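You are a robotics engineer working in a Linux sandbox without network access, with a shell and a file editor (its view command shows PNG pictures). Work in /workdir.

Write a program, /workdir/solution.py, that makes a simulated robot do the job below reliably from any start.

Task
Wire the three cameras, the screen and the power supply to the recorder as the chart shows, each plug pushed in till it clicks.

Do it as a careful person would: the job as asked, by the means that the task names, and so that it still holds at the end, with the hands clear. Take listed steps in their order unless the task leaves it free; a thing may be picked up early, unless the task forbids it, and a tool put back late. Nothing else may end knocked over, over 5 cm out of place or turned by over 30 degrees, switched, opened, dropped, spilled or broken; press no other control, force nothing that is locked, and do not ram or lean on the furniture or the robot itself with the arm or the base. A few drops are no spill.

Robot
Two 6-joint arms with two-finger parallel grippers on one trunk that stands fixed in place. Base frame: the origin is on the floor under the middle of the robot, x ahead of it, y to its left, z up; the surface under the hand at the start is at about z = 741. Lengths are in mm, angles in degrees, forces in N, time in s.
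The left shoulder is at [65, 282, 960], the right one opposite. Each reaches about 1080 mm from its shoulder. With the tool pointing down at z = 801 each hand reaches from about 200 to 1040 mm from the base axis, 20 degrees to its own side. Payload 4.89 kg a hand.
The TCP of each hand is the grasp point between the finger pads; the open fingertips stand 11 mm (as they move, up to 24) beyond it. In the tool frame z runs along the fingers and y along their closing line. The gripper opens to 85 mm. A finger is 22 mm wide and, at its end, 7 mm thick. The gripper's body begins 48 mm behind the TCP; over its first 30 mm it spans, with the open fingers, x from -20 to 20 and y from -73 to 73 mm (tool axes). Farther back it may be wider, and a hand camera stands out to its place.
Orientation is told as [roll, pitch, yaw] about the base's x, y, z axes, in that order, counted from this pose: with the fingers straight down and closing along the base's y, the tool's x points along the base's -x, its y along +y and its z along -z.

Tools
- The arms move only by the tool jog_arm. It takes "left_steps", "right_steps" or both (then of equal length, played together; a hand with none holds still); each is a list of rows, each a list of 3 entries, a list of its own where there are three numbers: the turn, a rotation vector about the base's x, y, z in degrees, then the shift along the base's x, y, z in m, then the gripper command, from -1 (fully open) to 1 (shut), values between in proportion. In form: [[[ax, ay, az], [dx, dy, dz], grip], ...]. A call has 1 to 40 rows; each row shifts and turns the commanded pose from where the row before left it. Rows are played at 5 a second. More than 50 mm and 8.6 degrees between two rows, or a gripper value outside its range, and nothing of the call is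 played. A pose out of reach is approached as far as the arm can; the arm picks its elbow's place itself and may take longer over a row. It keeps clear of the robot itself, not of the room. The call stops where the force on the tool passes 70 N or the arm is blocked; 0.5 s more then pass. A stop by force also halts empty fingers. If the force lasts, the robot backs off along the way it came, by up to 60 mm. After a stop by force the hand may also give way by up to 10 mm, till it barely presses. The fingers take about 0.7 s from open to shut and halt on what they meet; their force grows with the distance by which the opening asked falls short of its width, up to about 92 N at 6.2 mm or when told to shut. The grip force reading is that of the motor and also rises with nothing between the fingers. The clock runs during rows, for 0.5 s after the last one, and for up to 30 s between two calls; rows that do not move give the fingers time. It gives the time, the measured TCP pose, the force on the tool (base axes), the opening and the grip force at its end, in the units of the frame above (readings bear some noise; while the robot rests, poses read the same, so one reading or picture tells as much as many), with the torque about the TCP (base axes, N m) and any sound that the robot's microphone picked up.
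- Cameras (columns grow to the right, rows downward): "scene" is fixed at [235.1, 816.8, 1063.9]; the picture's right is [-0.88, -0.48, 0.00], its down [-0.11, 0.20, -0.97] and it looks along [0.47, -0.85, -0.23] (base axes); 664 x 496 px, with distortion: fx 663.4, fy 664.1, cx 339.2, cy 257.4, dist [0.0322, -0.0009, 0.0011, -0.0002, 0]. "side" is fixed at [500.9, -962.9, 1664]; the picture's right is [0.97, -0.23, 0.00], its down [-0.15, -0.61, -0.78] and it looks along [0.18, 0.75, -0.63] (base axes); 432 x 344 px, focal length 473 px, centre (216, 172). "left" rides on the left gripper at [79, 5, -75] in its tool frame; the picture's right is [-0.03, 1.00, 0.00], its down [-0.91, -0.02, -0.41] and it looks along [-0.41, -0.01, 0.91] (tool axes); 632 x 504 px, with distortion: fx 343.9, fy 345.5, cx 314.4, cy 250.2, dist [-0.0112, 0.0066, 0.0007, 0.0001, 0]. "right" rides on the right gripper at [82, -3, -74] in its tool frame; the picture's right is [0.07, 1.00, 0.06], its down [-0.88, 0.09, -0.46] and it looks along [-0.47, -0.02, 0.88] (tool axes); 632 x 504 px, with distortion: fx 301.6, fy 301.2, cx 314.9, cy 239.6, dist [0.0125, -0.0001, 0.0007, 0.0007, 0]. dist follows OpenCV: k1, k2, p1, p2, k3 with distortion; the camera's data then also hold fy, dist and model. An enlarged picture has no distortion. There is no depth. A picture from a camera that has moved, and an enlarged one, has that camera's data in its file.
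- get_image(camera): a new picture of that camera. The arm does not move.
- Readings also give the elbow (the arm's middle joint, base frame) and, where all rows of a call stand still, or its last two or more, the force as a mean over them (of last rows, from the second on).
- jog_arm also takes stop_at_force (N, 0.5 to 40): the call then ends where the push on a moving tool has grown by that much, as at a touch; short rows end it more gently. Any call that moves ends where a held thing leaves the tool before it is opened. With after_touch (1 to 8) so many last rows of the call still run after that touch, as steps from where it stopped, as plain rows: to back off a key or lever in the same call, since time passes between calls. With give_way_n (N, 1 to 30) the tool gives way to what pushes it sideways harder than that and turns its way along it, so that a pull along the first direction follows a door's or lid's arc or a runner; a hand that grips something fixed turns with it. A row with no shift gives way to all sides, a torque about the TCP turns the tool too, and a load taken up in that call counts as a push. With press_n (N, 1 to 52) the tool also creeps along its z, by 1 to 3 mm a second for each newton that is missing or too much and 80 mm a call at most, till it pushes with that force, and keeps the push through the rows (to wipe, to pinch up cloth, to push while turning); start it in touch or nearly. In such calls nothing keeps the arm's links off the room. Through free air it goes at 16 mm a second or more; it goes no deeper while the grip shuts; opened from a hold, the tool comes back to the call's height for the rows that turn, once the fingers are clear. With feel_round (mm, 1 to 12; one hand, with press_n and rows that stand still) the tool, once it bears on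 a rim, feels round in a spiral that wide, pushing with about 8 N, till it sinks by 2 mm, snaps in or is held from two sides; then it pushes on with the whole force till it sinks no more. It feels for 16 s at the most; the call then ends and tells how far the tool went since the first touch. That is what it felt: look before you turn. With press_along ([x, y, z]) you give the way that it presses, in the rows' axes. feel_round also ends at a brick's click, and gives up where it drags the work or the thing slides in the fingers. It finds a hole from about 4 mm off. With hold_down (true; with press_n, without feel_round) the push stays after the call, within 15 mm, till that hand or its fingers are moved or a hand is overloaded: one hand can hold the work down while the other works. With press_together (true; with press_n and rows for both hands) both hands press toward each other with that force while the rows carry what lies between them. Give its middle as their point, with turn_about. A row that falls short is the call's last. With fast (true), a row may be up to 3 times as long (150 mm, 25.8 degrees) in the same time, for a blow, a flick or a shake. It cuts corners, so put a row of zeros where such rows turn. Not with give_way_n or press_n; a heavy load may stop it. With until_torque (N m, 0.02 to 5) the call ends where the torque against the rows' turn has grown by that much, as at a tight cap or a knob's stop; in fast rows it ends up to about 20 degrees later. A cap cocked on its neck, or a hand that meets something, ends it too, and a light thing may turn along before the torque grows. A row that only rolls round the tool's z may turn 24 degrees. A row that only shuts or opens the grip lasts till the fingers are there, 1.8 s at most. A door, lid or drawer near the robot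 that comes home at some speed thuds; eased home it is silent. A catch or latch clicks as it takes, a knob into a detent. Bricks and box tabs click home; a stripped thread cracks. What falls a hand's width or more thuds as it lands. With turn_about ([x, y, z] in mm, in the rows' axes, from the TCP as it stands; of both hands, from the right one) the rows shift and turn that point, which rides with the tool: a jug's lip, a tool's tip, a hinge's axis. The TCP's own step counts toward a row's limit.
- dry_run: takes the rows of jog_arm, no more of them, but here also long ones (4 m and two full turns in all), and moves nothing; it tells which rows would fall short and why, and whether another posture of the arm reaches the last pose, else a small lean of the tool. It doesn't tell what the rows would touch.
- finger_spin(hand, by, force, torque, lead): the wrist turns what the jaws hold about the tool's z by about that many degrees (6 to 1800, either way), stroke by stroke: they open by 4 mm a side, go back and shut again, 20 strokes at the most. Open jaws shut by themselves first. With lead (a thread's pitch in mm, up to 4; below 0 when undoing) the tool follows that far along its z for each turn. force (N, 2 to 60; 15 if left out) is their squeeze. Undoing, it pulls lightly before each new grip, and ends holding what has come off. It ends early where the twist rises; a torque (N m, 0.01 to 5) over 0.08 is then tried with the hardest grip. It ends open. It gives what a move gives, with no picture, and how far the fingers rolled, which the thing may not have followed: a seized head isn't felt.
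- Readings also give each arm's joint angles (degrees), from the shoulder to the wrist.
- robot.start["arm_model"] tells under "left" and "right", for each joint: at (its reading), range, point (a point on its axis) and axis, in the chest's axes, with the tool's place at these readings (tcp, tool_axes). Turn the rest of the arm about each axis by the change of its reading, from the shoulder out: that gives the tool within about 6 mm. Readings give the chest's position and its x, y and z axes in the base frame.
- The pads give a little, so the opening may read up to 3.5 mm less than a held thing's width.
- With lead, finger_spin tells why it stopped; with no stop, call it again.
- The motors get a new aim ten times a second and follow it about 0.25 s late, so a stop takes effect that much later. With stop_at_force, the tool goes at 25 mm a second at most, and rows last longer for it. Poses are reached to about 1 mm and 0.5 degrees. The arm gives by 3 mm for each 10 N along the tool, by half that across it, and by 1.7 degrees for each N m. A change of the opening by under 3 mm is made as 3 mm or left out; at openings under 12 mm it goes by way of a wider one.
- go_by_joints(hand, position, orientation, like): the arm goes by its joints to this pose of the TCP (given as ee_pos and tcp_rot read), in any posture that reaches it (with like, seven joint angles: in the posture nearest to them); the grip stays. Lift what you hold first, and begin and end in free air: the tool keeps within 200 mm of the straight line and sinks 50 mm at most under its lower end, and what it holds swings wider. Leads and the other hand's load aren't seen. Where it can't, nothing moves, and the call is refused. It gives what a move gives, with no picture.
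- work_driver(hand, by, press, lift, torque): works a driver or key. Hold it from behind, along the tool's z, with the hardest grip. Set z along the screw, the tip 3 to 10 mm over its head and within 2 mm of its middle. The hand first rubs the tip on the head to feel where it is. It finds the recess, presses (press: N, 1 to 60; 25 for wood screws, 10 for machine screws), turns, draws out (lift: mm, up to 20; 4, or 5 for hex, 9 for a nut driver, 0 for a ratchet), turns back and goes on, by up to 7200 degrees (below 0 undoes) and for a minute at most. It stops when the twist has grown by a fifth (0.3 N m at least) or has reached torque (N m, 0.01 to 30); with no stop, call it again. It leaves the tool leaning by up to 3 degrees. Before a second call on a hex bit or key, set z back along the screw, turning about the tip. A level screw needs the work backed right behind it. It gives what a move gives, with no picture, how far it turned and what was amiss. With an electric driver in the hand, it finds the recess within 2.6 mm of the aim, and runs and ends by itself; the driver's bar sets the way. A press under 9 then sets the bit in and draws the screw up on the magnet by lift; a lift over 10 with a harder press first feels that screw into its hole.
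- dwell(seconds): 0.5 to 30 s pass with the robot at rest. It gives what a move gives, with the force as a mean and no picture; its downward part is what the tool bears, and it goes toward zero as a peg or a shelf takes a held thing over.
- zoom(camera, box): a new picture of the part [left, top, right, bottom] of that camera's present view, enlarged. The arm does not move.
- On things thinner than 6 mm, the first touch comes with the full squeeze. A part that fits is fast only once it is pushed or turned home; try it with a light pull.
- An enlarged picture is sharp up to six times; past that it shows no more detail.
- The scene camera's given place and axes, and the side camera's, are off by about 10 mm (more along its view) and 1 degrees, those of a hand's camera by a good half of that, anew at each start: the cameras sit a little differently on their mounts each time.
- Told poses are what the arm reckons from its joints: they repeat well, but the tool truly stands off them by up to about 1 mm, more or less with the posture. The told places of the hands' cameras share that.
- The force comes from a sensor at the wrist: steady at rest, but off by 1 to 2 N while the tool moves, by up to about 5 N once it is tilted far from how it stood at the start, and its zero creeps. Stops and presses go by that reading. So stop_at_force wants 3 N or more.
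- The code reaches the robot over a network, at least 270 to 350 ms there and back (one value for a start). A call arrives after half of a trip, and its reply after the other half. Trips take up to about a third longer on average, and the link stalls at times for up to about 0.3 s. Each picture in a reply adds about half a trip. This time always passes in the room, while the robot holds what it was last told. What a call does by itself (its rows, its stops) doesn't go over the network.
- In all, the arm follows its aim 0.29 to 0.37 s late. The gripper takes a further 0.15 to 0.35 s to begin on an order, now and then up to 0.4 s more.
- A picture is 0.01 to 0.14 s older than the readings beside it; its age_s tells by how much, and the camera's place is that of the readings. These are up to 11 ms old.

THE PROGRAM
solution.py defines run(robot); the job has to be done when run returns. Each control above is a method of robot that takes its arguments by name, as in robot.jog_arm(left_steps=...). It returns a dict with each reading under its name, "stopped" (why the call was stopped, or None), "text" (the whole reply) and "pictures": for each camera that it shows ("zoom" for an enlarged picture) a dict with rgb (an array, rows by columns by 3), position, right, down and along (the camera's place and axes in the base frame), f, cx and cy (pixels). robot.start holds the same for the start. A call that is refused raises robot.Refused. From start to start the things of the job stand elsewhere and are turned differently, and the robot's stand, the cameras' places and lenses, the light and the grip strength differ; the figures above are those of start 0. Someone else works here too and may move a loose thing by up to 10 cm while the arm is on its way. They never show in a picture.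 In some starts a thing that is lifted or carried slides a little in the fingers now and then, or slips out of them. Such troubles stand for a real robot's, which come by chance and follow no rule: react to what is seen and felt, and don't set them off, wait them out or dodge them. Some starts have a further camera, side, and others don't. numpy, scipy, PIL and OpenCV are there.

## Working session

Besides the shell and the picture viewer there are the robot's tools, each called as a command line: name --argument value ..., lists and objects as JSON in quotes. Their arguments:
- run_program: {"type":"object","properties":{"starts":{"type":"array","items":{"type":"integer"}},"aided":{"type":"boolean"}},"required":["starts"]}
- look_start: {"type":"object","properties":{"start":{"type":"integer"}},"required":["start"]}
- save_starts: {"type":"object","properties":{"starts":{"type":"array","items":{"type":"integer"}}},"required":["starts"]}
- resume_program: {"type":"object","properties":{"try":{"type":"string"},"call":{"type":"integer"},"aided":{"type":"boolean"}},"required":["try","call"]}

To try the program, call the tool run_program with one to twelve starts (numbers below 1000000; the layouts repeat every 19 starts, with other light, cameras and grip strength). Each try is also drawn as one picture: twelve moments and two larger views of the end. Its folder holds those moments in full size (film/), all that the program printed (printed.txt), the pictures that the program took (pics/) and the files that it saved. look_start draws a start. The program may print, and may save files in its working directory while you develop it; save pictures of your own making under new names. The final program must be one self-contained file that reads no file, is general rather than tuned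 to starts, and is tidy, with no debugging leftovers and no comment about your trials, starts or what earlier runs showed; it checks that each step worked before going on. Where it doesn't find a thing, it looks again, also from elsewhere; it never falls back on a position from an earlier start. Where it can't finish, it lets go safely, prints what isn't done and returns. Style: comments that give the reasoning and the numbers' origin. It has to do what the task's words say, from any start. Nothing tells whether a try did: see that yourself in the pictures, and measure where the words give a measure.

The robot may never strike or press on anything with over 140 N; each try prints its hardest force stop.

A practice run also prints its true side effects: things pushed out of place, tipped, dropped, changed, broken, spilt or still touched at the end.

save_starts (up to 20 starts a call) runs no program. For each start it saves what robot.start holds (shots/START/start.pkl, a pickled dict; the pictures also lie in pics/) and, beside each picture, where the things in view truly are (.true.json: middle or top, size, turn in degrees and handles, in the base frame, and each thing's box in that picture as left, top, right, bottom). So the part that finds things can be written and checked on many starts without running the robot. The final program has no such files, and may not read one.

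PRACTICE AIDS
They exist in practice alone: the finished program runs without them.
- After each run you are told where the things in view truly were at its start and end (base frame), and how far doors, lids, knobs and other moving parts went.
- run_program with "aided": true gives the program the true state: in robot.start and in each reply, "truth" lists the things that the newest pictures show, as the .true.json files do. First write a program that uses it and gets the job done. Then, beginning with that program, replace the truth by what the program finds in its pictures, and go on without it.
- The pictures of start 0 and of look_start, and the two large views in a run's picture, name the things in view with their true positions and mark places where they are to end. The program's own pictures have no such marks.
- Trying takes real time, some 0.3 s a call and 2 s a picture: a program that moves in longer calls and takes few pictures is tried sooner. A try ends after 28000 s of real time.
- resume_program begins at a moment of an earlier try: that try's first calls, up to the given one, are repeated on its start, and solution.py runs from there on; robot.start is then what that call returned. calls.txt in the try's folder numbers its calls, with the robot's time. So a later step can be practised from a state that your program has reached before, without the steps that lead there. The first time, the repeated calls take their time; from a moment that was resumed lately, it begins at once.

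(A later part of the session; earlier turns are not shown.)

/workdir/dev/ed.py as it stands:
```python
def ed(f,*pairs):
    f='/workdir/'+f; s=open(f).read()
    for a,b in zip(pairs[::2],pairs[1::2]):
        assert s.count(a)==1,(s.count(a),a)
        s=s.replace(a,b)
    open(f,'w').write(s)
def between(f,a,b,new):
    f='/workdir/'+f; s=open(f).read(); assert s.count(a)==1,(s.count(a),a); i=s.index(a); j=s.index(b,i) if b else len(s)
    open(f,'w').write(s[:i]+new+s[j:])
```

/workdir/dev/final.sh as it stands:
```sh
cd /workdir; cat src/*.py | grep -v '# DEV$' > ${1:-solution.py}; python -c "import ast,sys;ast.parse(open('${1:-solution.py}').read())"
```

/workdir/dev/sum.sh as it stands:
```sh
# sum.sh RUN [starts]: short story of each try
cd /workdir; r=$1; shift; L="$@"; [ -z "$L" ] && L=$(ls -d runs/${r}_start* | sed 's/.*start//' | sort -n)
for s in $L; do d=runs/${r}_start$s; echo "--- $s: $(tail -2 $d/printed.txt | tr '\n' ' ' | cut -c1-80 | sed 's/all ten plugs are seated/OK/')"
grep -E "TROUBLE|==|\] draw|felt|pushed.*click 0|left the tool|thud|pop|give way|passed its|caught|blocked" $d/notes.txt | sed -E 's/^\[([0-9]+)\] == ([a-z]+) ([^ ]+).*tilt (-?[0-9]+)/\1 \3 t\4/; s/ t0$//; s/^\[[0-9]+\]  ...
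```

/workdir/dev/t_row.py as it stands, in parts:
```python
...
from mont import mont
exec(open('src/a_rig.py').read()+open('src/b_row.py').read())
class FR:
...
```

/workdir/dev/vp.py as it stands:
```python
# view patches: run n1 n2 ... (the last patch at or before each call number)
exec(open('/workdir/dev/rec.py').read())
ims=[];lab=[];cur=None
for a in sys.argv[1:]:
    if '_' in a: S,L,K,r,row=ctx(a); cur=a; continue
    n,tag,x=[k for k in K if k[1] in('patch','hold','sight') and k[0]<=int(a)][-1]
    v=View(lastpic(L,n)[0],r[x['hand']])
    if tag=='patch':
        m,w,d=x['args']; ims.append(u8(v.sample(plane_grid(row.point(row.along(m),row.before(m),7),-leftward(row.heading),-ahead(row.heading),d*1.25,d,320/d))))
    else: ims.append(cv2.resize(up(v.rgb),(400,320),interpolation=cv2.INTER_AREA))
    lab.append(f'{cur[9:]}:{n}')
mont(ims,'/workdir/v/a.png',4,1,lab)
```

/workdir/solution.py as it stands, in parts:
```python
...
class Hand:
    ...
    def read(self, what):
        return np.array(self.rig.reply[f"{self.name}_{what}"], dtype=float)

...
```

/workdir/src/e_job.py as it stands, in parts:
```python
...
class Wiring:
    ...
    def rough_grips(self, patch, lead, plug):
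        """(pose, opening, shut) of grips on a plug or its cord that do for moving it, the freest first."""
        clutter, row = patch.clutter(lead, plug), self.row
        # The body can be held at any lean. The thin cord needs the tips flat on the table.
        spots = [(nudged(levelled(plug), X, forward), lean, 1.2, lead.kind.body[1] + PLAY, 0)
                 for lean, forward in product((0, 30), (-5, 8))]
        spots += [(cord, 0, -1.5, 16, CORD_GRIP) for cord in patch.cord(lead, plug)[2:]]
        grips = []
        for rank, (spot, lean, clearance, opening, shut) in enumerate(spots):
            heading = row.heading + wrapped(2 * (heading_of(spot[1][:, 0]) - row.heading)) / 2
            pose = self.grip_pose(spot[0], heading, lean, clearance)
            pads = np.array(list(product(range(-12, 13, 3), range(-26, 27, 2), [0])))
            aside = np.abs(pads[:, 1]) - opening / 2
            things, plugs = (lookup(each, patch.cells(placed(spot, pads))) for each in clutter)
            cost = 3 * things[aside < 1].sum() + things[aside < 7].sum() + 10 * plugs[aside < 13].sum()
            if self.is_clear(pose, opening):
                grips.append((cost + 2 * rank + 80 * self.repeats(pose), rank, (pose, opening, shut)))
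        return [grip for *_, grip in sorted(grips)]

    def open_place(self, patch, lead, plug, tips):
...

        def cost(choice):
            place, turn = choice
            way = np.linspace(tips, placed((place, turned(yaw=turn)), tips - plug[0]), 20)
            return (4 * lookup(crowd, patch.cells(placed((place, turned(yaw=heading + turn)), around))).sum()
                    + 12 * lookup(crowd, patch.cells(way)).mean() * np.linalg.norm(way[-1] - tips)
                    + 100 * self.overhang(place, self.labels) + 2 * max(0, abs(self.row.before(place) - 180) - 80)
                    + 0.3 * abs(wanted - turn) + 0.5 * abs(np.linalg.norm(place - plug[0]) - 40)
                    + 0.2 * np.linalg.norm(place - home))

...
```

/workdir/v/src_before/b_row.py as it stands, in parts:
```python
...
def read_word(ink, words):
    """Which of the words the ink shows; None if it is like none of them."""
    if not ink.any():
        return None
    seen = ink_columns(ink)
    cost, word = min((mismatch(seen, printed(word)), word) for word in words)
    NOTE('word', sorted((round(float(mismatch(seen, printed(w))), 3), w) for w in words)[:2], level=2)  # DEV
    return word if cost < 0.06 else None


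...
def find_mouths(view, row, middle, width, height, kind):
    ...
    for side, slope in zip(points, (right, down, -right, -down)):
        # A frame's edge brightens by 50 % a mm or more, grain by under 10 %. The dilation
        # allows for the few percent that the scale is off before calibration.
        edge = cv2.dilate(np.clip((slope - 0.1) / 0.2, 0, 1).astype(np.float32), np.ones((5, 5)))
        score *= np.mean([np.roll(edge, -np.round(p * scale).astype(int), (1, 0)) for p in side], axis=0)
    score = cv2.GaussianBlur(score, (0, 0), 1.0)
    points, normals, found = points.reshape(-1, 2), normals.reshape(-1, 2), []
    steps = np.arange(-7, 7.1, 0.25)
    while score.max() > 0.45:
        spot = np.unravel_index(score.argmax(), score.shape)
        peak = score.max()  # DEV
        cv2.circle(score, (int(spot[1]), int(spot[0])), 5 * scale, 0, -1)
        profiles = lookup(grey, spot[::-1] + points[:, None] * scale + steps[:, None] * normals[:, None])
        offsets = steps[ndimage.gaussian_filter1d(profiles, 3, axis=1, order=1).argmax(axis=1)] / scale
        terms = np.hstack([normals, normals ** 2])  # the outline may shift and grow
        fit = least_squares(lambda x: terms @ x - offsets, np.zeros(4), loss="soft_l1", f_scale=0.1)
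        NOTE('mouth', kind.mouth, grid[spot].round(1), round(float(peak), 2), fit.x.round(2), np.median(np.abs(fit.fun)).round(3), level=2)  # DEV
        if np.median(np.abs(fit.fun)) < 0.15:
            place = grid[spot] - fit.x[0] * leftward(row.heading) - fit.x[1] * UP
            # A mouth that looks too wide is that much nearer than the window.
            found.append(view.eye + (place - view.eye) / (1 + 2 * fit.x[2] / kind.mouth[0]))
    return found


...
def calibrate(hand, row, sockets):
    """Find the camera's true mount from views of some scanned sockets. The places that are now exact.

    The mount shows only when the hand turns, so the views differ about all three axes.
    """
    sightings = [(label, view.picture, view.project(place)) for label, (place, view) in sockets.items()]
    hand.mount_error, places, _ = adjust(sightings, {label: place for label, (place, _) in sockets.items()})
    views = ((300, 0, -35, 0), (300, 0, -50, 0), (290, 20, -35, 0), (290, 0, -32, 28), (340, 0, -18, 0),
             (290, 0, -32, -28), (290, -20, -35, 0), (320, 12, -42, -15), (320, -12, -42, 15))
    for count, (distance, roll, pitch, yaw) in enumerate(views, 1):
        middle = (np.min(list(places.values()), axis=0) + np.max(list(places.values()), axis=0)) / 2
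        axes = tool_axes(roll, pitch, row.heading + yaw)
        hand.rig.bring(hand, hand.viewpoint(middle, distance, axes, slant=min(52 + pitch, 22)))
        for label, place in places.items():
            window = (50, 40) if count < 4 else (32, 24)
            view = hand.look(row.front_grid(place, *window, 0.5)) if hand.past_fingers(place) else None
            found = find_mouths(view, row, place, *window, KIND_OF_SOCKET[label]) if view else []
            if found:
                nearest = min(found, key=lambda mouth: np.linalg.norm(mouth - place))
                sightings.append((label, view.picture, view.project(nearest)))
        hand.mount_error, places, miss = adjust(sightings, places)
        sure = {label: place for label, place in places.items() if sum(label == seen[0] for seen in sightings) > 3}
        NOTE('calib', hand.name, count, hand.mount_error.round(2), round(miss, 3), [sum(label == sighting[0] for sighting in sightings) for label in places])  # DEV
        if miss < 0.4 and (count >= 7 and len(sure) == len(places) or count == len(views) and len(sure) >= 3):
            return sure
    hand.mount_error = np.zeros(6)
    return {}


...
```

run_program --starts '[112,113,114,115,116,117,118,119,120,121,122,123]'

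```text
start 112: the program ran to its end; ended at 993 s after 523 calls; force stops 0; side effects: none; picture: runs/021_start112/film.png
truly, at the start (base frame, mm): red lead middle [586.0, 238.0, 752.0]; red plug middle [701.0, 281.0, 756.0], turned -74.0 degrees; red plug middle [715.0, 253.0, 756.0], turned -75.0 degrees; black lead middle [656.0, 143.0, 752.0]; black plug middle [793.0, 181.0, 756.0], turned -93.0 degrees; black plug middle [771.0, 81.0, 756.0], turned -109.0 degrees; yellow lead middle [629.0, -38.0, 752.0]; yellow plug middle [745.0, 2.0, 757.0], turned -89.0 degrees; yellow plug middle [771.0, -90.0, 757.0], turned -96.0 degrees; blue lead middle [621.0, -252.0, 753.0]; blue plug middle [761.0, -213.0, 757.0], turned -76.0 degrees; blue plug middle [737.0, -279.0, 757.0], turned -94.0 degrees; green lead middle [562.0, -348.0, 754.0]; green plug middle [672.0, -347.0, 758.0], turned -98.0 degrees; green plug middle [694.0, -416.0, 757.0], turned -117.0 degrees
truly, at the end (base frame, mm): red lead middle [708.0, 239.0, 769.0]; red plug middle [830.0, 356.0, 790.0], turned -93.0 degrees; red plug middle [814.0, 102.0, 790.0], turned -94.0 degrees; black lead middle [693.0, 143.0, 766.0]; black plug middle [821.0, 216.0, 790.0], turned -93.0 degrees; black plug middle [811.0, 54.0, 790.0], turned -94.0 degrees; yellow lead middle [681.0, -82.0, 766.0]; yellow plug middle [810.0, -1.0, 789.0], turned -93.0 degrees; yellow plug middle [798.0, -187.0, 789.0], turned -94.0 degrees; blue lead middle [711.0, -139.0, 770.0]; blue plug middle [803.0, -105.0, 789.0], turned -94.0 degrees; blue plug middle [793.0, -272.0, 789.0], turned -94.0 degrees; green lead middle [694.0, -204.0, 774.0]; green plug middle [805.0, -71.0, 789.0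], turned -93.0 degrees; green plug middle [787.0, -357.0, 790.0], turned -94.0 degrees
yellow lead: something is in the fingers' way
all ten plugs are seated
real 1518 cpu 87

start 113: the program ran to its end; ended at 987 s after 542 calls; force stops 0; side effects: none; picture: runs/021_start113/film.png
truly, at the start (base frame, mm): red lead middle [599.0, 419.0, 745.0]; red plug middle [717.0, 342.0, 749.0], turned -149.0 degrees; red plug middle [656.0, 323.0, 749.0], turned -117.0 degrees; black lead middle [536.0, 306.0, 745.0]; black plug middle [629.0, 286.0, 749.0], turned -131.0 degrees; black plug middle [670.0, 237.0, 749.0], turned -105.0 degrees; yellow lead middle [551.0, 113.0, 745.0]; yellow plug middle [642.0, 149.0, 750.0], turned -105.0 degrees; yellow plug middle [705.0, 112.0, 750.0], turned -76.0 degrees; blue lead middle [539.0, -88.0, 745.0]; blue plug middle [612.0, 11.0, 750.0], turned -65.0 degrees; blue plug middle [685.0, -54.0, 750.0], turned -60.0 degrees; green lead middle [551.0, -232.0, 745.0]; green plug middle [713.0, -174.0, 750.0], turned -86.0 degrees; green plug middle [631.0, -296.0, 750.0], turned -63.0 degrees
truly, at the end (base frame, mm): red lead middle [601.0, 321.0, 762.0]; red plug middle [710.0, 453.0, 783.0], turned -87.0 degrees; red plug middle [722.0, 198.0, 783.0], turned -87.0 degrees; black lead middle [597.0, 230.0, 759.0]; black plug middle [716.0, 313.0, 782.0], turned -87.0 degrees; black plug middle [724.0, 150.0, 782.0], turned -87.0 degrees; yellow lead middle [609.0, -4.0, 760.0]; yellow plug middle [729.0, 95.0, 782.0], turned -87.0 degrees; yellow plug middle [738.0, -92.0, 782.0], turned -88.0 degrees; blue lead middle [613.0, -94.0, 759.0]; blue plug middle [734.0, -10.0, 782.0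], turned -86.0 degrees; blue plug middle [741.0, -176.0, 782.0], turned -88.0 degrees; green lead middle [629.0, -122.0, 762.0]; green plug middle [732.0, 25.0, 783.0], turned -87.0 degrees; green plug middle [746.0, -261.0, 782.0], turned -88.0 degrees
all ten plugs are seated
real 1448 cpu 86

start 114: the program ran to its end; ended at 959 s after 530 calls; force stops 0; side effects: none; picture: runs/021_start114/film.png
truly, at the start (base frame, mm): red lead middle [600.0, 267.0, 746.0]; red plug middle [596.0, 379.0, 747.0], turned -37.0 degrees; red plug middle [755.0, 347.0, 747.0], turned -68.0 degrees; black lead middle [641.0, 250.0, 744.0]; black plug middle [777.0, 268.0, 747.0], turned -93.0 degrees; black plug middle [752.0, 176.0, 747.0], turned -117.0 degrees; yellow lead middle [633.0, 6.0, 746.0]; yellow plug middle [685.0, 117.0, 749.0], turned -38.0 degrees; yellow plug middle [778.0, 36.0, 748.0], turned -81.0 degrees; blue lead middle [671.0, -7.0, 745.0]; blue plug middle [781.0, -96.0, 748.0], turned -132.0 degrees; blue plug middle [749.0, -90.0, 748.0], turned -128.0 degrees; green lead middle [671.0, -232.0, 744.0]; green plug middle [795.0, -152.0, 748.0], turned -64.0 degrees; green plug middle [802.0, -300.0, 748.0], turned -97.0 degrees
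truly, at the end (base frame, mm): red lead middle [668.0, 309.0, 758.0]; red plug middle [774.0, 441.0, 781.0], turned -85.0 degrees; red plug middle [793.0, 187.0, 780.0], turned -86.0 degrees; black lead middle [668.0, 218.0, 756.0]; black plug middle [784.0, 302.0, 781.0], turned -85.0 degrees; black plug middle [796.0, 140.0, 780.0], turned -87.0 degrees; yellow lead middle [692.0, -21.0, 756.0]; yellow plug middle [803.0, 85.0, 781.0], turned -85.0 degrees; yellow plug middle [817.0, -101.0, 781.0], turned -85.0 degrees; blue lead middle [706.0, -133.0, 756.0]; blue plug middle [811.0, -20.0, 781.0], turned -85.0 degrees; blue plug middle [823.0, -186.0, 781.0], turned -86.0 degrees; green lead middle [709.0, -139.0, 759.0]; green plug middle [808.0, 15.0, 781.0], turned -86.0 degrees; green plug middle [830.0, -271.0, 781.0], turned -86.0 degrees
all ten plugs are seated
real 1529 cpu 73

start 115: the program ran to its end; ended at 878 s after 497 calls; force stops 0; side effects: none; picture: runs/021_start115/film.png
truly, at the start (base frame, mm): red lead middle [690.0, 416.0, 747.0]; red plug middle [828.0, 429.0, 751.0], turned -111.0 degrees; red plug middle [770.0, 281.0, 751.0], turned -147.0 degrees; black lead middle [708.0, 169.0, 748.0]; black plug middle [831.0, 115.0, 751.0], turned -137.0 degrees; black plug middle [784.0, 70.0, 751.0], turned -121.0 degrees; yellow lead middle [636.0, 80.0, 749.0]; yellow plug middle [733.0, -5.0, 752.0], turned -150.0 degrees; yellow plug middle [688.0, -44.0, 752.0], turned -150.0 degrees; blue lead middle [601.0, -237.0, 748.0]; blue plug middle [710.0, -159.0, 752.0], turned -64.0 degrees; blue plug middle [730.0, -215.0, 752.0], turned -69.0 degrees; green lead middle [549.0, -352.0, 748.0]; green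 plug middle [661.0, -331.0, 752.0], turned -101.0 degrees; green plug middle [690.0, -386.0, 752.0], turned -91.0 degrees
truly, at the end (base frame, mm): red lead middle [743.0, 218.0, 762.0]; red plug middle [869.0, 332.0, 784.0], turned -95.0 degrees; red plug middle [845.0, 78.0, 785.0], turned -95.0 degrees; black lead middle [729.0, 95.0, 760.0]; black plug middle [855.0, 192.0, 784.0], turned -95.0 degrees; black plug middle [840.0, 30.0, 784.0], turned -96.0 degrees; yellow lead middle [718.0, -76.0, 761.0]; yellow plug middle [836.0, -24.0, 784.0], turned -97.0 degrees; yellow plug middle [818.0, -210.0, 784.0], turned -96.0 degrees; blue lead middle [737.0, -152.0, 765.0]; blue plug middle [826.0, -129.0, 784.0], turned -96.0 degrees; blue plug middle [810.0, -295.0, 784.0], turned -97.0 degrees; green lead middle [717.0, -217.0, 775.0]; green plug middle [830.0, -95.0, 785.0], turned -95.0 degrees; green plug middle [802.0, -380.0, 784.0], turned -97.0 degrees
all ten plugs are seated
real 1439 cpu 64

start 116: the program ran to its end; ended at 825 s after 491 calls; force stops 0; side effects: none; picture: runs/021_start116/film.png
truly, at the start (base frame, mm): red lead middle [686.0, 263.0, 737.0]; red plug middle [818.0, 216.0, 741.0], turned -128.0 degrees; red plug middle [758.0, 163.0, 741.0], turned -121.0 degrees; black lead middle [670.0, 24.0, 739.0]; black plug middle [749.0, 117.0, 741.0], turned -64.0 degrees; black plug middle [816.0, 44.0, 741.0], turned -78.0 degrees; yellow lead middle [661.0, -95.0, 740.0]; yellow plug middle [789.0, -54.0, 742.0], turned -89.0 degrees; yellow plug middle [787.0, -117.0, 742.0], turned -72.0 degrees; blue lead middle [617.0, -342.0, 738.0]; blue plug middle [683.0, -233.0, 742.0], turned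 -18.0 degrees; blue plug middle [765.0, -330.0, 742.0], turned -69.0 degrees; green lead middle [652.0, -448.0, 738.0]; green plug middle [755.0, -420.0, 742.0], turned -121.0 degrees; green plug middle [797.0, -508.0, 742.0], turned -99.0 degrees
truly, at the end (base frame, mm): red lead middle [759.0, 174.0, 752.0]; red plug middle [877.0, 296.0, 774.0], turned -91.0 degrees; red plug middle [869.0, 42.0, 775.0], turned -92.0 degrees; black lead middle [757.0, 44.0, 753.0]; black plug middle [873.0, 157.0, 774.0], turned -92.0 degrees; black plug middle [868.0, -6.0, 774.0], turned -92.0 degrees; yellow lead middle [745.0, -131.0, 754.0]; yellow plug middle [868.0, -61.0, 774.0], turned -91.0 degrees; yellow plug middle [863.0, -248.0, 774.0], turned -92.0 degrees; blue lead middle [777.0, -208.0, 761.0]; blue plug middle [864.0, -166.0, 774.0], turned -91.0 degrees; blue plug middle [860.0, -333.0, 774.0], turned -92.0 degrees; green lead middle [757.0, -274.0, 759.0]; green plug middle [866.0, -131.0, 774.0], turned -92.0 degrees; green plug middle [857.0, -418.0, 774.0], turned -92.0 degrees
all ten plugs are seated
real 1312 cpu 62

start 117: the program ran to its end; ended at 872 s after 476 calls; force stops 0; side effects: none; picture: runs/021_start117/film.png
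truly, at the start (base frame, mm): red lead middle [620.0, 224.0, 749.0]; red plug middle [699.0, 295.0, 752.0], turned -76.0 degrees; red plug middle [766.0, 259.0, 752.0], turned -74.0 degrees; black lead middle [662.0, 48.0, 749.0]; black plug middle [792.0, 8.0, 752.0], turned -134.0 degrees; black plug middle [756.0, -12.0, 752.0], turned -118.0 degrees; yellow lead middle [694.0, -91.0, 749.0]; yellow plug middle [797.0, -72.0, 753.0], turned -97.0 degrees; yellow plug middle [843.0, -101.0, 753.0], turned -91.0 degrees; blue lead middle [690.0, -335.0, 749.0]; blue plug middle [794.0, -288.0, 753.0], turned -93.0 degrees; blue plug middle [838.0, -353.0, 753.0], turned -81.0 degrees; green lead middle [616.0, -423.0, 750.0]; green plug middle [723.0, -345.0, 753.0], turned -100.0 degrees; green plug middle [762.0, -490.0, 753.0], turned -91.0 degrees
truly, at the end (base frame, mm): red lead middle [765.0, 153.0, 765.0]; red plug middle [883.0, 281.0, 787.0], turned -91.0 degrees; red plug middle [877.0, 26.0, 786.0], turned -92.0 degrees; black lead middle [755.0, 52.0, 762.0]; black plug middle [880.0, 141.0, 786.0], turned -91.0 degrees; black plug middle [876.0, -22.0, 786.0], turned -91.0 degrees; yellow lead middle [751.0, -170.0, 764.0]; yellow plug middle [877.0, -77.0, 786.0], turned -91.0 degrees; yellow plug middle [873.0, -264.0, 786.0], turned -92.0 degrees; blue lead middle [749.0, -278.0, 761.0]; blue plug middle [875.0, -182.0, 786.0], turned -91.0 degrees; blue plug middle [871.0, -349.0, 786.0], turned -91.0 degrees; green lead middle [761.0, -293.0, 767.0]; green plug middle [875.0, -147.0, 786.0], turned -91.0 degrees; green plug middle [869.0, -434.0, 786.0], turned -91.0 degrees
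all ten plugs are seated
real 1295 cpu 62

start 118: the program ran to its end; ended at 1046 s after 550 calls; force stops 0; side effects: none; picture: runs/021_start118/film.png
truly, at the start (base frame, mm): red lead middle [631.0, 382.0, 751.0]; red plug middle [757.0, 456.0, 755.0], turned -88.0 degrees; red plug middle [761.0, 326.0, 755.0], turned -84.0 degrees; black lead middle [606.0, 203.0, 753.0]; black plug middle [693.0, 241.0, 755.0], turned -94.0 degrees; black plug middle [765.0, 176.0, 755.0], turned -105.0 degrees; yellow lead middle [603.0, 135.0, 752.0]; yellow plug middle [743.0, 131.0, 756.0], turned -115.0 degrees; yellow plug middle [701.0, 66.0, 756.0], turned -73.0 degrees; blue lead middle [534.0, -134.0, 751.0]; blue plug middle [655.0, -76.0, 756.0], turned -67.0 degrees; blue plug middle [649.0, -104.0, 756.0], turned -58.0 degrees; green lead middle [666.0, -327.0, 752.0]; green plug middle [788.0, -226.0, 756.0], turned -38.0 degrees; green plug middle [743.0, -289.0, 756.0], turned -49.0 degrees
truly, at the end (base frame, mm): red lead middle [665.0, 367.0, 767.0]; red plug middle [776.0, 493.0, 789.0], turned -88.0 degrees; red plug middle [782.0, 238.0, 789.0], turned -88.0 degrees; black lead middle [658.0, 266.0, 766.0]; black plug middle [779.0, 353.0, 789.0], turned -88.0 degrees; black plug middle [783.0, 190.0, 788.0], turned -89.0 degrees; yellow lead middle [666.0, 53.0, 766.0]; yellow plug middle [787.0, 135.0, 789.0], turned -89.0 degrees; yellow plug middle [791.0, -52.0, 789.0], turned -89.0 degrees; blue lead middle [666.0, -52.0, 764.0]; blue plug middle [789.0, 30.0, 789.0], turned -88.0 degrees; blue plug middle [793.0, -137.0, 789.0], turned -89.0 degrees; green lead middle [680.0, -83.0, 770.0]; green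 plug middle [788.0, 65.0, 789.0], turned -88.0 degrees; green plug middle [795.0, -222.0, 789.0], turned -90.0 degrees
a carry ended early: stopped in row 2 (right hand): the held thing left the tool; the commanded pose is now the measured one
all ten plugs are seated
real 1528 cpu 78

start 119: the program ran to its end; ended at 922 s after 504 calls; force stops 0; side effects: none; picture: runs/021_start119/film.png
truly, at the start (base frame, mm): red lead middle [528.0, 256.0, 748.0]; red plug middle [568.0, 375.0, 752.0], turned -37.0 degrees; red plug middle [688.0, 287.0, 752.0], turned -74.0 degrees; black lead middle [592.0, 136.0, 748.0]; black plug middle [672.0, 166.0, 752.0], turned -111.0 degrees; black plug middle [729.0, 180.0, 752.0], turned -45.0 degrees; yellow lead middle [595.0, 12.0, 748.0]; yellow plug middle [752.0, 60.0, 753.0], turned -78.0 degrees; yellow plug middle [674.0, 24.0, 753.0], turned -67.0 degrees; blue lead middle [647.0, -72.0, 750.0]; blue plug middle [769.0, -97.0, 753.0], turned -120.0 degrees; blue plug middle [752.0, -162.0, 753.0], turned -127.0 degrees; green lead middle [481.0, -230.0, 743.0]; green plug middle [618.0, -228.0, 753.0], turned -131.0 degrees; green plug middle [577.0, -274.0, 753.0], turned -57.0 degrees
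truly, at the end (base frame, mm): red lead middle [636.0, 312.0, 762.0]; red plug middle [737.0, 453.0, 786.0], turned -84.0 degrees; red plug middle [761.0, 199.0, 785.0], turned -85.0 degrees; black lead middle [634.0, 226.0, 763.0]; black plug middle [750.0, 313.0, 785.0], turned -84.0 degrees; black plug middle [766.0, 151.0, 785.0], turned -85.0 degrees; yellow lead middle [659.0, -9.0, 763.0]; yellow plug middle [773.0, 96.0, 785.0], turned -84.0 degrees; yellow plug middle [791.0, -90.0, 786.0], turned -85.0 degrees; blue lead middle [667.0, -106.0, 761.0]; blue plug middle [783.0, -8.0, 785.0], turned -84.0 degrees; blue plug middle [799.0, -174.0, 785.0], turned -85.0 degrees; green lead middle [682.0, -130.0, 767.0]; green plug middle [780.0, 27.0, 785.0], turned -84.0 degrees; green plug middle [807.0, -259.0, 785.0], turned -85.0 degrees
all ten plugs are seated
real 1414 cpu 81

start 120: the program ran to its end; ended at 999 s after 574 calls; force stops 0; side effects: none; picture: runs/021_start120/film.png
truly, at the start (base frame, mm): red lead middle [510.0, 342.0, 738.0]; red plug middle [631.0, 395.0, 742.0], turned -81.0 degrees; red plug middle [639.0, 274.0, 742.0], turned -118.0 degrees; black lead middle [626.0, 230.0, 739.0]; black plug middle [765.0, 181.0, 742.0], turned -122.0 degrees; black plug middle [677.0, 122.0, 742.0], turned -151.0 degrees; yellow lead middle [612.0, 60.0, 740.0]; yellow plug middle [742.0, 63.0, 743.0], turned -101.0 degrees; yellow plug middle [734.0, 40.0, 743.0], turned -87.0 degrees; blue lead middle [608.0, -61.0, 739.0]; blue plug middle [728.0, 11.0, 743.0], turned -81.0 degrees; blue plug middle [742.0, -154.0, 743.0], turned -116.0 degrees; green lead middle [577.0, -300.0, 739.0]; green plug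 middle [711.0, -227.0, 743.0], turned -77.0 degrees; green plug middle [691.0, -319.0, 743.0], turned -58.0 degrees
truly, at the end (base frame, mm): red lead middle [681.0, 290.0, 754.0]; red plug middle [799.0, 412.0, 776.0], turned -92.0 degrees; red plug middle [792.0, 157.0, 776.0], turned -92.0 degrees; black lead middle [670.0, 199.0, 752.0]; black plug middle [795.0, 272.0, 776.0], turned -92.0 degrees; black plug middle [790.0, 109.0, 776.0], turned -92.0 degrees; yellow lead middle [665.0, -32.0, 754.0]; yellow plug middle [791.0, 54.0, 776.0], turned -91.0 degrees; yellow plug middle [785.0, -132.0, 776.0], turned -92.0 degrees; blue lead middle [660.0, -133.0, 752.0]; blue plug middle [788.0, -51.0, 776.0], turned -91.0 degrees; blue plug middle [783.0, -217.0, 776.0], turned -93.0 degrees; green lead middle [673.0, -155.0, 757.0]; green plug middle [789.0, -15.0, 776.0], turned -92.0 degrees; green plug middle [780.0, -302.0, 776.0], turned -92.0 degrees
red lead: the plug did not go into 12 V
all ten plugs are seated
real 1498 cpu 72

start 121: the program ran to its end; ended at 1006 s after 512 calls; force stops 0; side effects: none; picture: runs/021_start121/film.png
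truly, at the start (base frame, mm): red lead middle [515.0, 257.0, 743.0]; red plug middle [571.0, 380.0, 745.0], turned -31.0 degrees; red plug middle [639.0, 306.0, 745.0], turned -33.0 degrees; black lead middle [582.0, 161.0, 742.0]; black plug middle [704.0, 206.0, 745.0], turned -94.0 degrees; black plug middle [707.0, 123.0, 745.0], turned -58.0 degrees; yellow lead middle [588.0, 26.0, 741.0]; yellow plug middle [674.0, 64.0, 746.0], turned -93.0 degrees; yellow plug middle [749.0, 29.0, 746.0], turned -82.0 degrees; blue lead middle [626.0, -165.0, 741.0]; blue plug middle [694.0, -55.0, 746.0], turned -35.0 degrees; blue plug middle [753.0, -110.0, 746.0], turned -40.0 degrees; green lead middle [678.0, -358.0, 741.0]; green plug middle [748.0, -267.0, 746.0], turned -84.0 degrees; green plug middle [838.0, -345.0, 746.0], turned -75.0 degrees
truly, at the end (base frame, mm): red lead middle [634.0, 296.0, 757.0]; red plug middle [732.0, 426.0, 778.0], turned -83.0 degrees; red plug middle [761.0, 173.0, 778.0], turned -83.0 degrees; black lead middle [690.0, 186.0, 770.0]; black plug middle [747.0, 286.0, 778.0], turned -79.0 degrees; black plug middle [766.0, 125.0, 778.0], turned -84.0 degrees; yellow lead middle [661.0, -30.0, 756.0]; yellow plug middle [774.0, 71.0, 778.0], turned -84.0 degrees; yellow plug middle [795.0, -115.0, 778.0], turned -84.0 degrees; blue lead middle [671.0, -118.0, 754.0]; blue plug middle [786.0, -33.0, 778.0], turned -83.0 degrees; blue plug middle [804.0, -199.0, 778.0], turned -84.0 degrees; green lead middle [687.0, -155.0, 759.0]; green plug middle [782.0, 1.0, 778.0], turned -83.0 degrees; green plug middle [814.0, -284.0, 778.0], turned -84.0 degrees
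all ten plugs are seated
real 1564 cpu 109

start 122: the program ran to its end; ended at 914 s after 492 calls; force stops 0; side effects: none; picture: runs/021_start122/film.png
truly, at the start (base frame, mm): red lead middle [540.0, 222.0, 741.0]; red plug middle [649.0, 345.0, 745.0], turned -38.0 degrees; red plug middle [642.0, 221.0, 745.0], turned -54.0 degrees; black lead middle [638.0, 214.0, 741.0]; black plug middle [717.0, 259.0, 745.0], turned -120.0 degrees; black plug middle [768.0, 219.0, 745.0], turned -62.0 degrees; yellow lead middle [653.0, -2.0, 741.0]; yellow plug middle [766.0, 67.0, 746.0], turned -77.0 degrees; yellow plug middle [793.0, -28.0, 746.0], turned -95.0 degrees; blue lead middle [703.0, -218.0, 742.0]; blue plug middle [786.0, -116.0, 746.0], turned -53.0 degrees; blue plug middle [823.0, -163.0, 746.0], turned -53.0 degrees; green lead middle [655.0, -301.0, 741.0]; green plug middle [777.0, -251.0, 746.0], turned -81.0 degrees; green plug middle [786.0, -310.0, 746.0], turned -81.0 degrees
truly, at the end (base frame, mm): red lead middle [693.0, 262.0, 757.0]; red plug middle [791.0, 400.0, 778.0], turned -83.0 degrees; red plug middle [822.0, 147.0, 779.0], turned -83.0 degrees; black lead middle [699.0, 168.0, 755.0]; black plug middle [808.0, 261.0, 778.0], turned -83.0 degrees; black plug middle [828.0, 99.0, 778.0], turned -84.0 degrees; yellow lead middle [725.0, -60.0, 755.0]; yellow plug middle [837.0, 44.0, 778.0], turned -83.0 degrees; yellow plug middle [859.0, -141.0, 778.0], turned -83.0 degrees; blue lead middle [735.0, -153.0, 755.0]; blue plug middle [849.0, -59.0, 778.0], turned -83.0 degrees; blue plug middle [870.0, -225.0, 778.0], turned -83.0 degrees; green lead middle [753.0, -184.0, 757.0]; green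 plug middle [845.0, -25.0, 778.0], turned -83.0 degrees; green plug middle [880.0, -309.0, 778.0], turned -83.0 degrees
all ten plugs are seated
real 1368 cpu 61

start 123: the program ran to its end; ended at 924 s after 515 calls; force stops 0; side effects: none; picture: runs/021_start123/film.png
truly, at the start (base frame, mm): red lead middle [699.0, 249.0, 752.0]; red plug middle [833.0, 284.0, 755.0], turned -86.0 degrees; red plug middle [782.0, 304.0, 754.0], turned -46.0 degrees; black lead middle [697.0, 79.0, 750.0]; black plug middle [768.0, 100.0, 754.0], turned -125.0 degrees; black plug middle [847.0, 90.0, 754.0], turned -53.0 degrees; yellow lead middle [673.0, -64.0, 752.0]; yellow plug middle [816.0, -8.0, 755.0], turned -90.0 degrees; yellow plug middle [751.0, -35.0, 755.0], turned -30.0 degrees; blue lead middle [646.0, -175.0, 750.0]; blue plug middle [780.0, -139.0, 755.0], turned -75.0 degrees; blue plug middle [764.0, -172.0, 755.0], turned -83.0 degrees; green lead middle [681.0, -291.0, 751.0]; green plug middle [818.0, -331.0, 755.0], turned -130.0 degrees; green plug middle [762.0, -381.0, 755.0], turned -108.0 degrees
truly, at the end (base frame, mm): red lead middle [761.0, 260.0, 767.0]; red plug middle [883.0, 378.0, 788.0], turned -93.0 degrees; red plug middle [867.0, 124.0, 788.0], turned -94.0 degrees; black lead middle [747.0, 173.0, 765.0]; black plug middle [874.0, 238.0, 787.0], turned -94.0 degrees; black plug middle [864.0, 75.0, 788.0], turned -94.0 degrees; yellow lead middle [732.0, -64.0, 767.0]; yellow plug middle [862.0, 20.0, 788.0], turned -93.0 degrees; yellow plug middle [851.0, -166.0, 788.0], turned -94.0 degrees; blue lead middle [727.0, -152.0, 764.0]; blue plug middle [856.0, -84.0, 788.0], turned -94.0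 degrees; blue plug middle [845.0, -251.0, 788.0], turned -94.0 degrees; green lead middle [738.0, -183.0, 770.0]; green plug middle [858.0, -49.0, 788.0], turned -93.0 degrees; green plug middle [840.0, -336.0, 788.0], turned -94.0 degrees
all ten plugs are seated
real 1415 cpu 73
```

```bash
cd /workdir && for d in runs/017_start* runs/021_start*; do echo -n "${d##*start}:$(grep -c 'heard: snap' $d/notes2.txt)/$(grep -c -E 'pop|thud' $d/notes2.txt) "; done; echo; sh dev/sum.sh 021 | sed -E 's/[0-9]+ (1|3|4|12|DOOR|TILL|STOCK|VIDEO|SCREEN|POWER),/./g; s/left the tool/slip/g' | grep -v "^---" | cut -c1-200; grep -E "== black|socket SCREEN" runs/021_start121/notes.txt | cut -c1-100; python dev/vp.py 021_start121 $(grep "socket SCREEN" runs/021_start121/notes.txt | sed -E 's/^\[([0-9]+).*/\1/') 017_start105 521 021_start120 $(grep "TROUBLE" runs/021_start120/notes.txt | sed -E 's/^\[([0-9]+).*/\1/'); grep -B8 TROUBLE runs/021_start120/notes.txt | cut -c1-110
```

```text
100:10/0 101:10/0 102:10/0 103:10/0 104:10/0 105:10/0 106:10/0 107:10/0 108:10/0 109:10/0 110:10/0 111:10/0 112:10/0 113:10/0 114:10/0 115:10/0 116:10/0 117:10/0 118:10/0 119:10/0 120:10/0 121:10/0 122:10/0 123:10/0 
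.156 yellow,DRAW-5,...DRAW8,! something is in the fingers' way,......DRAW8,..
.164 green,DRAW-5,.....352 red,DRAW-5,369 red,DRAW-69,....
.DRAW-57,.DRAW-83,......DRAW-45,[331] slip,.....
......DRAW8,.....
.......352 red,DRAW-5,...
..........
.DRAW-37,[132] slip,[133] slip,[134] slip,.DRAW-49,.....DRAW-83,...410 red,DRAW-5,...
......333 red,DRAW-5,....
131 green,DRAW-5,...DRAW-37,........[474] slip,[474] pushed [ 0. 0.2 -0.2] click 0,! the plug did not go into 12 V,.DRAW-41,.
....DRAW-5,...DRAW-5,.....
124 green,DRAW-5,..........
.DRAW-53,........DRAW-47,...
[359] == black VIDEO left [706. 124. 745.] 32 off None crowd False clear True tilt 0
[389] == black SCREEN left [703. 207. 745.] -6 off None crowd False clear True tilt 0
[505] in socket SCREEN 0.58 [-0.3 -1.4  0. ]
[463]   jog 791.7 ('l', [610.4, 247.2, 767.3], [0.1, -20.1, -38.6], 'F', [-0.2, 1.9, 1.6], 'w', 20.0) ['stoppe
[465] width 13.2 short [0.7 0.2 6.9]
[467] hold [5.3 8.1] fit None
[469] sight 12 V [-0.   -0.09  0.2 ]
[471]   jog 812.0 ('l', [760.1, 157.2, 796.8], [0.2, -27.7, -2.0], 'F', [-0.9, 3.1, 1.0], 'w', 13.2) ['stopped
[471] entered [-8.2 -0.7 -0.4] [-0.8  0.5 -0.1]
[474]   jog 815.5 ('l', [766.0, 156.6, 797.1], [0.2, -27.7, -1.9], 'F', [-0.1, 2.8, 0.9], 'w', 0.0) ['stopped 
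[474] pushed [ 0.   0.2 -0.2] click 0
[482] TROUBLE the plug did not go into 12 V
```

View /workdir/v/a.png

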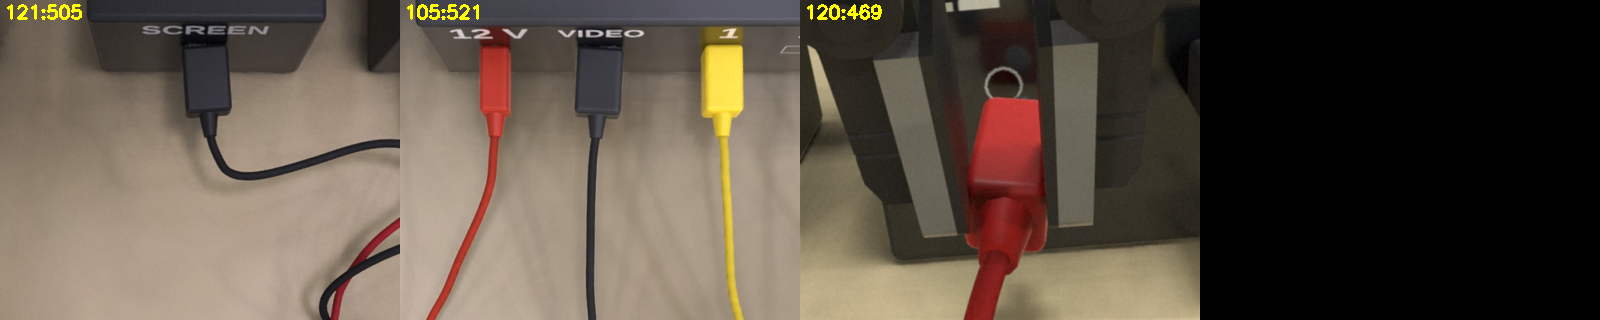

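```bash
cd /workdir && sh dev/final.sh && grep -n -i -E "NOTE|KEEP\(|OFF\(|# DEV|truth|pickle|open\(|imwrite|\btrial|\bstarts?\b|earlier run" solution.py | cut -c1-140; awk 'length>120' solution.py | wc -l; python -c "
import solution; print('imports ok')"; sed -n '/^FINGERTIP/,/^HARDEST/p; /    def carry/,/    def take(/p' solution.py; cat -s solution.py | wc -l; awk 'NF==0{n++; if(n==3)print "3 blank lines at",NR; next}{n=0}' solution.py
```

```text
216:        self.robot, self.reply = robot, robot.start
502:    start = np.concatenate([np.zeros(6)] + [places[label] for label in labels])
515:        return np.concatenate(out + [(x - start) * weights, off_line * 0.1 / 4])
517:    fit = least_squares(misses, least_squares(misses, start).x, loss="cauchy", f_scale=0.3)
934:FIRM_PUSH = 24.0     # starts a nose into its socket, and after the click leaves the plug on its stop
1293:        # Each stage starts from the tip's measured place, which takes out the arm's lag of a mm or so.
0
imports ok
FINGERTIP = 24.0     # beyond the TCP, with the fingers nearly shut
LEAN = 20.0          # the tool leans back so that its 75 mm body clears the devices
CARRY_HEIGHT = 62.0  # of a carried plug: just over the seated ones, and no height to fall from
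PLAY = 7.0           # the fingers open by this much over a plug's width; sockets are 35 mm apart
CORD_GRIP = 2.5      # the opening that holds a 4.5 mm cord with some 30 N
WIDE = 60.0          # the opening in which a plug, 53 mm from nose to boot, can turn freely
SNAG = 7.0           # a slack cord pulls with under 3 N, and the sensor errs by 2 on the move
FIRM_PUSH = 24.0     # starts a nose into its socket, and after the click leaves the plug on its stop
HARDEST_PUSH = 54.0  # a plug takes up to 49 N, and the robot halts at 70
    def carry(self, hand, *poses):
        """Move gently; False where the cord snags or the load slips out."""
        arrived = self.rig.travel({hand: poses}, step=15, stop_at_force=SNAG)
        if not arrived:
            print(f"a carry ended early: {self.rig.reply['stopped'] or 'out of reach'}")
        return arrived

    def lower(self, hand, pose):
        """Go down onto a pose, halting at a touch. How far it stayed short."""
        if not hand.move(pose, step=5, stop_at_force=5):
            hand.shift(1.5 * UP)
        return hand.pose()[0][2] - pose[0][2]

    def let_go(self, hand):
        """Open just enough, then take the fingers up and away with nothing clinging to them."""
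        if hand.opening <= CORD_GRIP:
            hand.grip(max(float(hand.read("grip_width")) + PLAY, 14))
        narrow = hand.opening
        hand.shift(12 * UP - 5 * self.inward, stop_at_force=25)
        # A plug that its cord twists wedges between the pads, so they open wide as soon as there is room.
        for _ in range(4):
            if self.is_clear(hand.aim, WIDE):
                hand.grip(WIDE)
                break
            hand.shift(15 * UP, stop_at_force=SNAG)
        # A taut cord rides up on the fingers, and falls off when they give way to it.
        low = max(hand.aim, self.above(hand.aim), key=lambda pose: pose[0][2])
        for _ in range(5):
            hand.move(low, stop_at_force=SNAG)
            hand.opening = narrow
            if hand.move(raised(low, 170), stop_at_force=SNAG):  # higher than a seated lead's loop reaches
                return
            pull = hand.load()[0] * (1, 1, 0)
            yielded = low[0] + 40 * pull / max(np.linalg.norm(pull), 2), low[1]
            low = yielded if self.is_clear(yielded, narrow) else low

    def take(self, hand, pose, opening, shut):
1410
```

```bash
cd /workdir && python - <<'EOF'
import re,glob,numpy as np
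w=[];pk=[];ms=[]
for f in glob.glob('runs/021_start*/notes2.txt'):
    for l in open(f):
        if '] word' in l: w.append([float(x) for x in re.findall(r'\((0\.\d+)',l)])
        if '] calib' in l: ms.append(float(re.search(r'\] ([\d.]+) \[',l).group(1)))
w=np.array([x for x in w if len(x)==2]); print(np.percentile(w,[1,50,99],axis=0), np.percentile(ms,[50,95]))
EOF
python - <<'EOF'
exec(open('/workdir/dev/ed.py').read())
ed('src/b_row.py',"    return word if cost < 0.06 else None\n","    return word if cost < 0.06 else None  # about twice what the difference of the fonts costs\n",
"    while score.max() > 0.45:\n","    while score.max() > 0.45:  # four fifths of each of the four sides\n",
"        if np.median(np.abs(fit.fun)) < 0.15:\n","        if np.median(np.abs(fit.fun)) < 0.15:  # a letter's loop is not that true to the shape\n",
"        if miss < 0.4 and (","        # A miss of four times a sighting's error means that some sightings are false.\n        if miss < 0.4 and (")
ed('src/e_job.py',"            cost = 3 * things[aside < 1]","            # A cord under a finger does least harm, one between them more, and a plug under one most.\n            cost = 3 * things[aside < 1]",
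'''        def cost(choice):
''','''        def cost(choice):
            """About 100 for what would spoil the next grip, and 20 for each 100 mm or 70 degrees off the best."""
''')
EOF
sh dev/final.sh; awk 'length>120' solution.py | wc -l; md5sum solution.py; cp solution.py v/final_candidate.py
```

```text
[[0.003   0.01952]
 [0.01    0.108  ]
 [0.16    0.253  ]] [0.089  0.1603]
0
7e9ca8633a4e3f8e6a3146b63a21f973  solution.py
```

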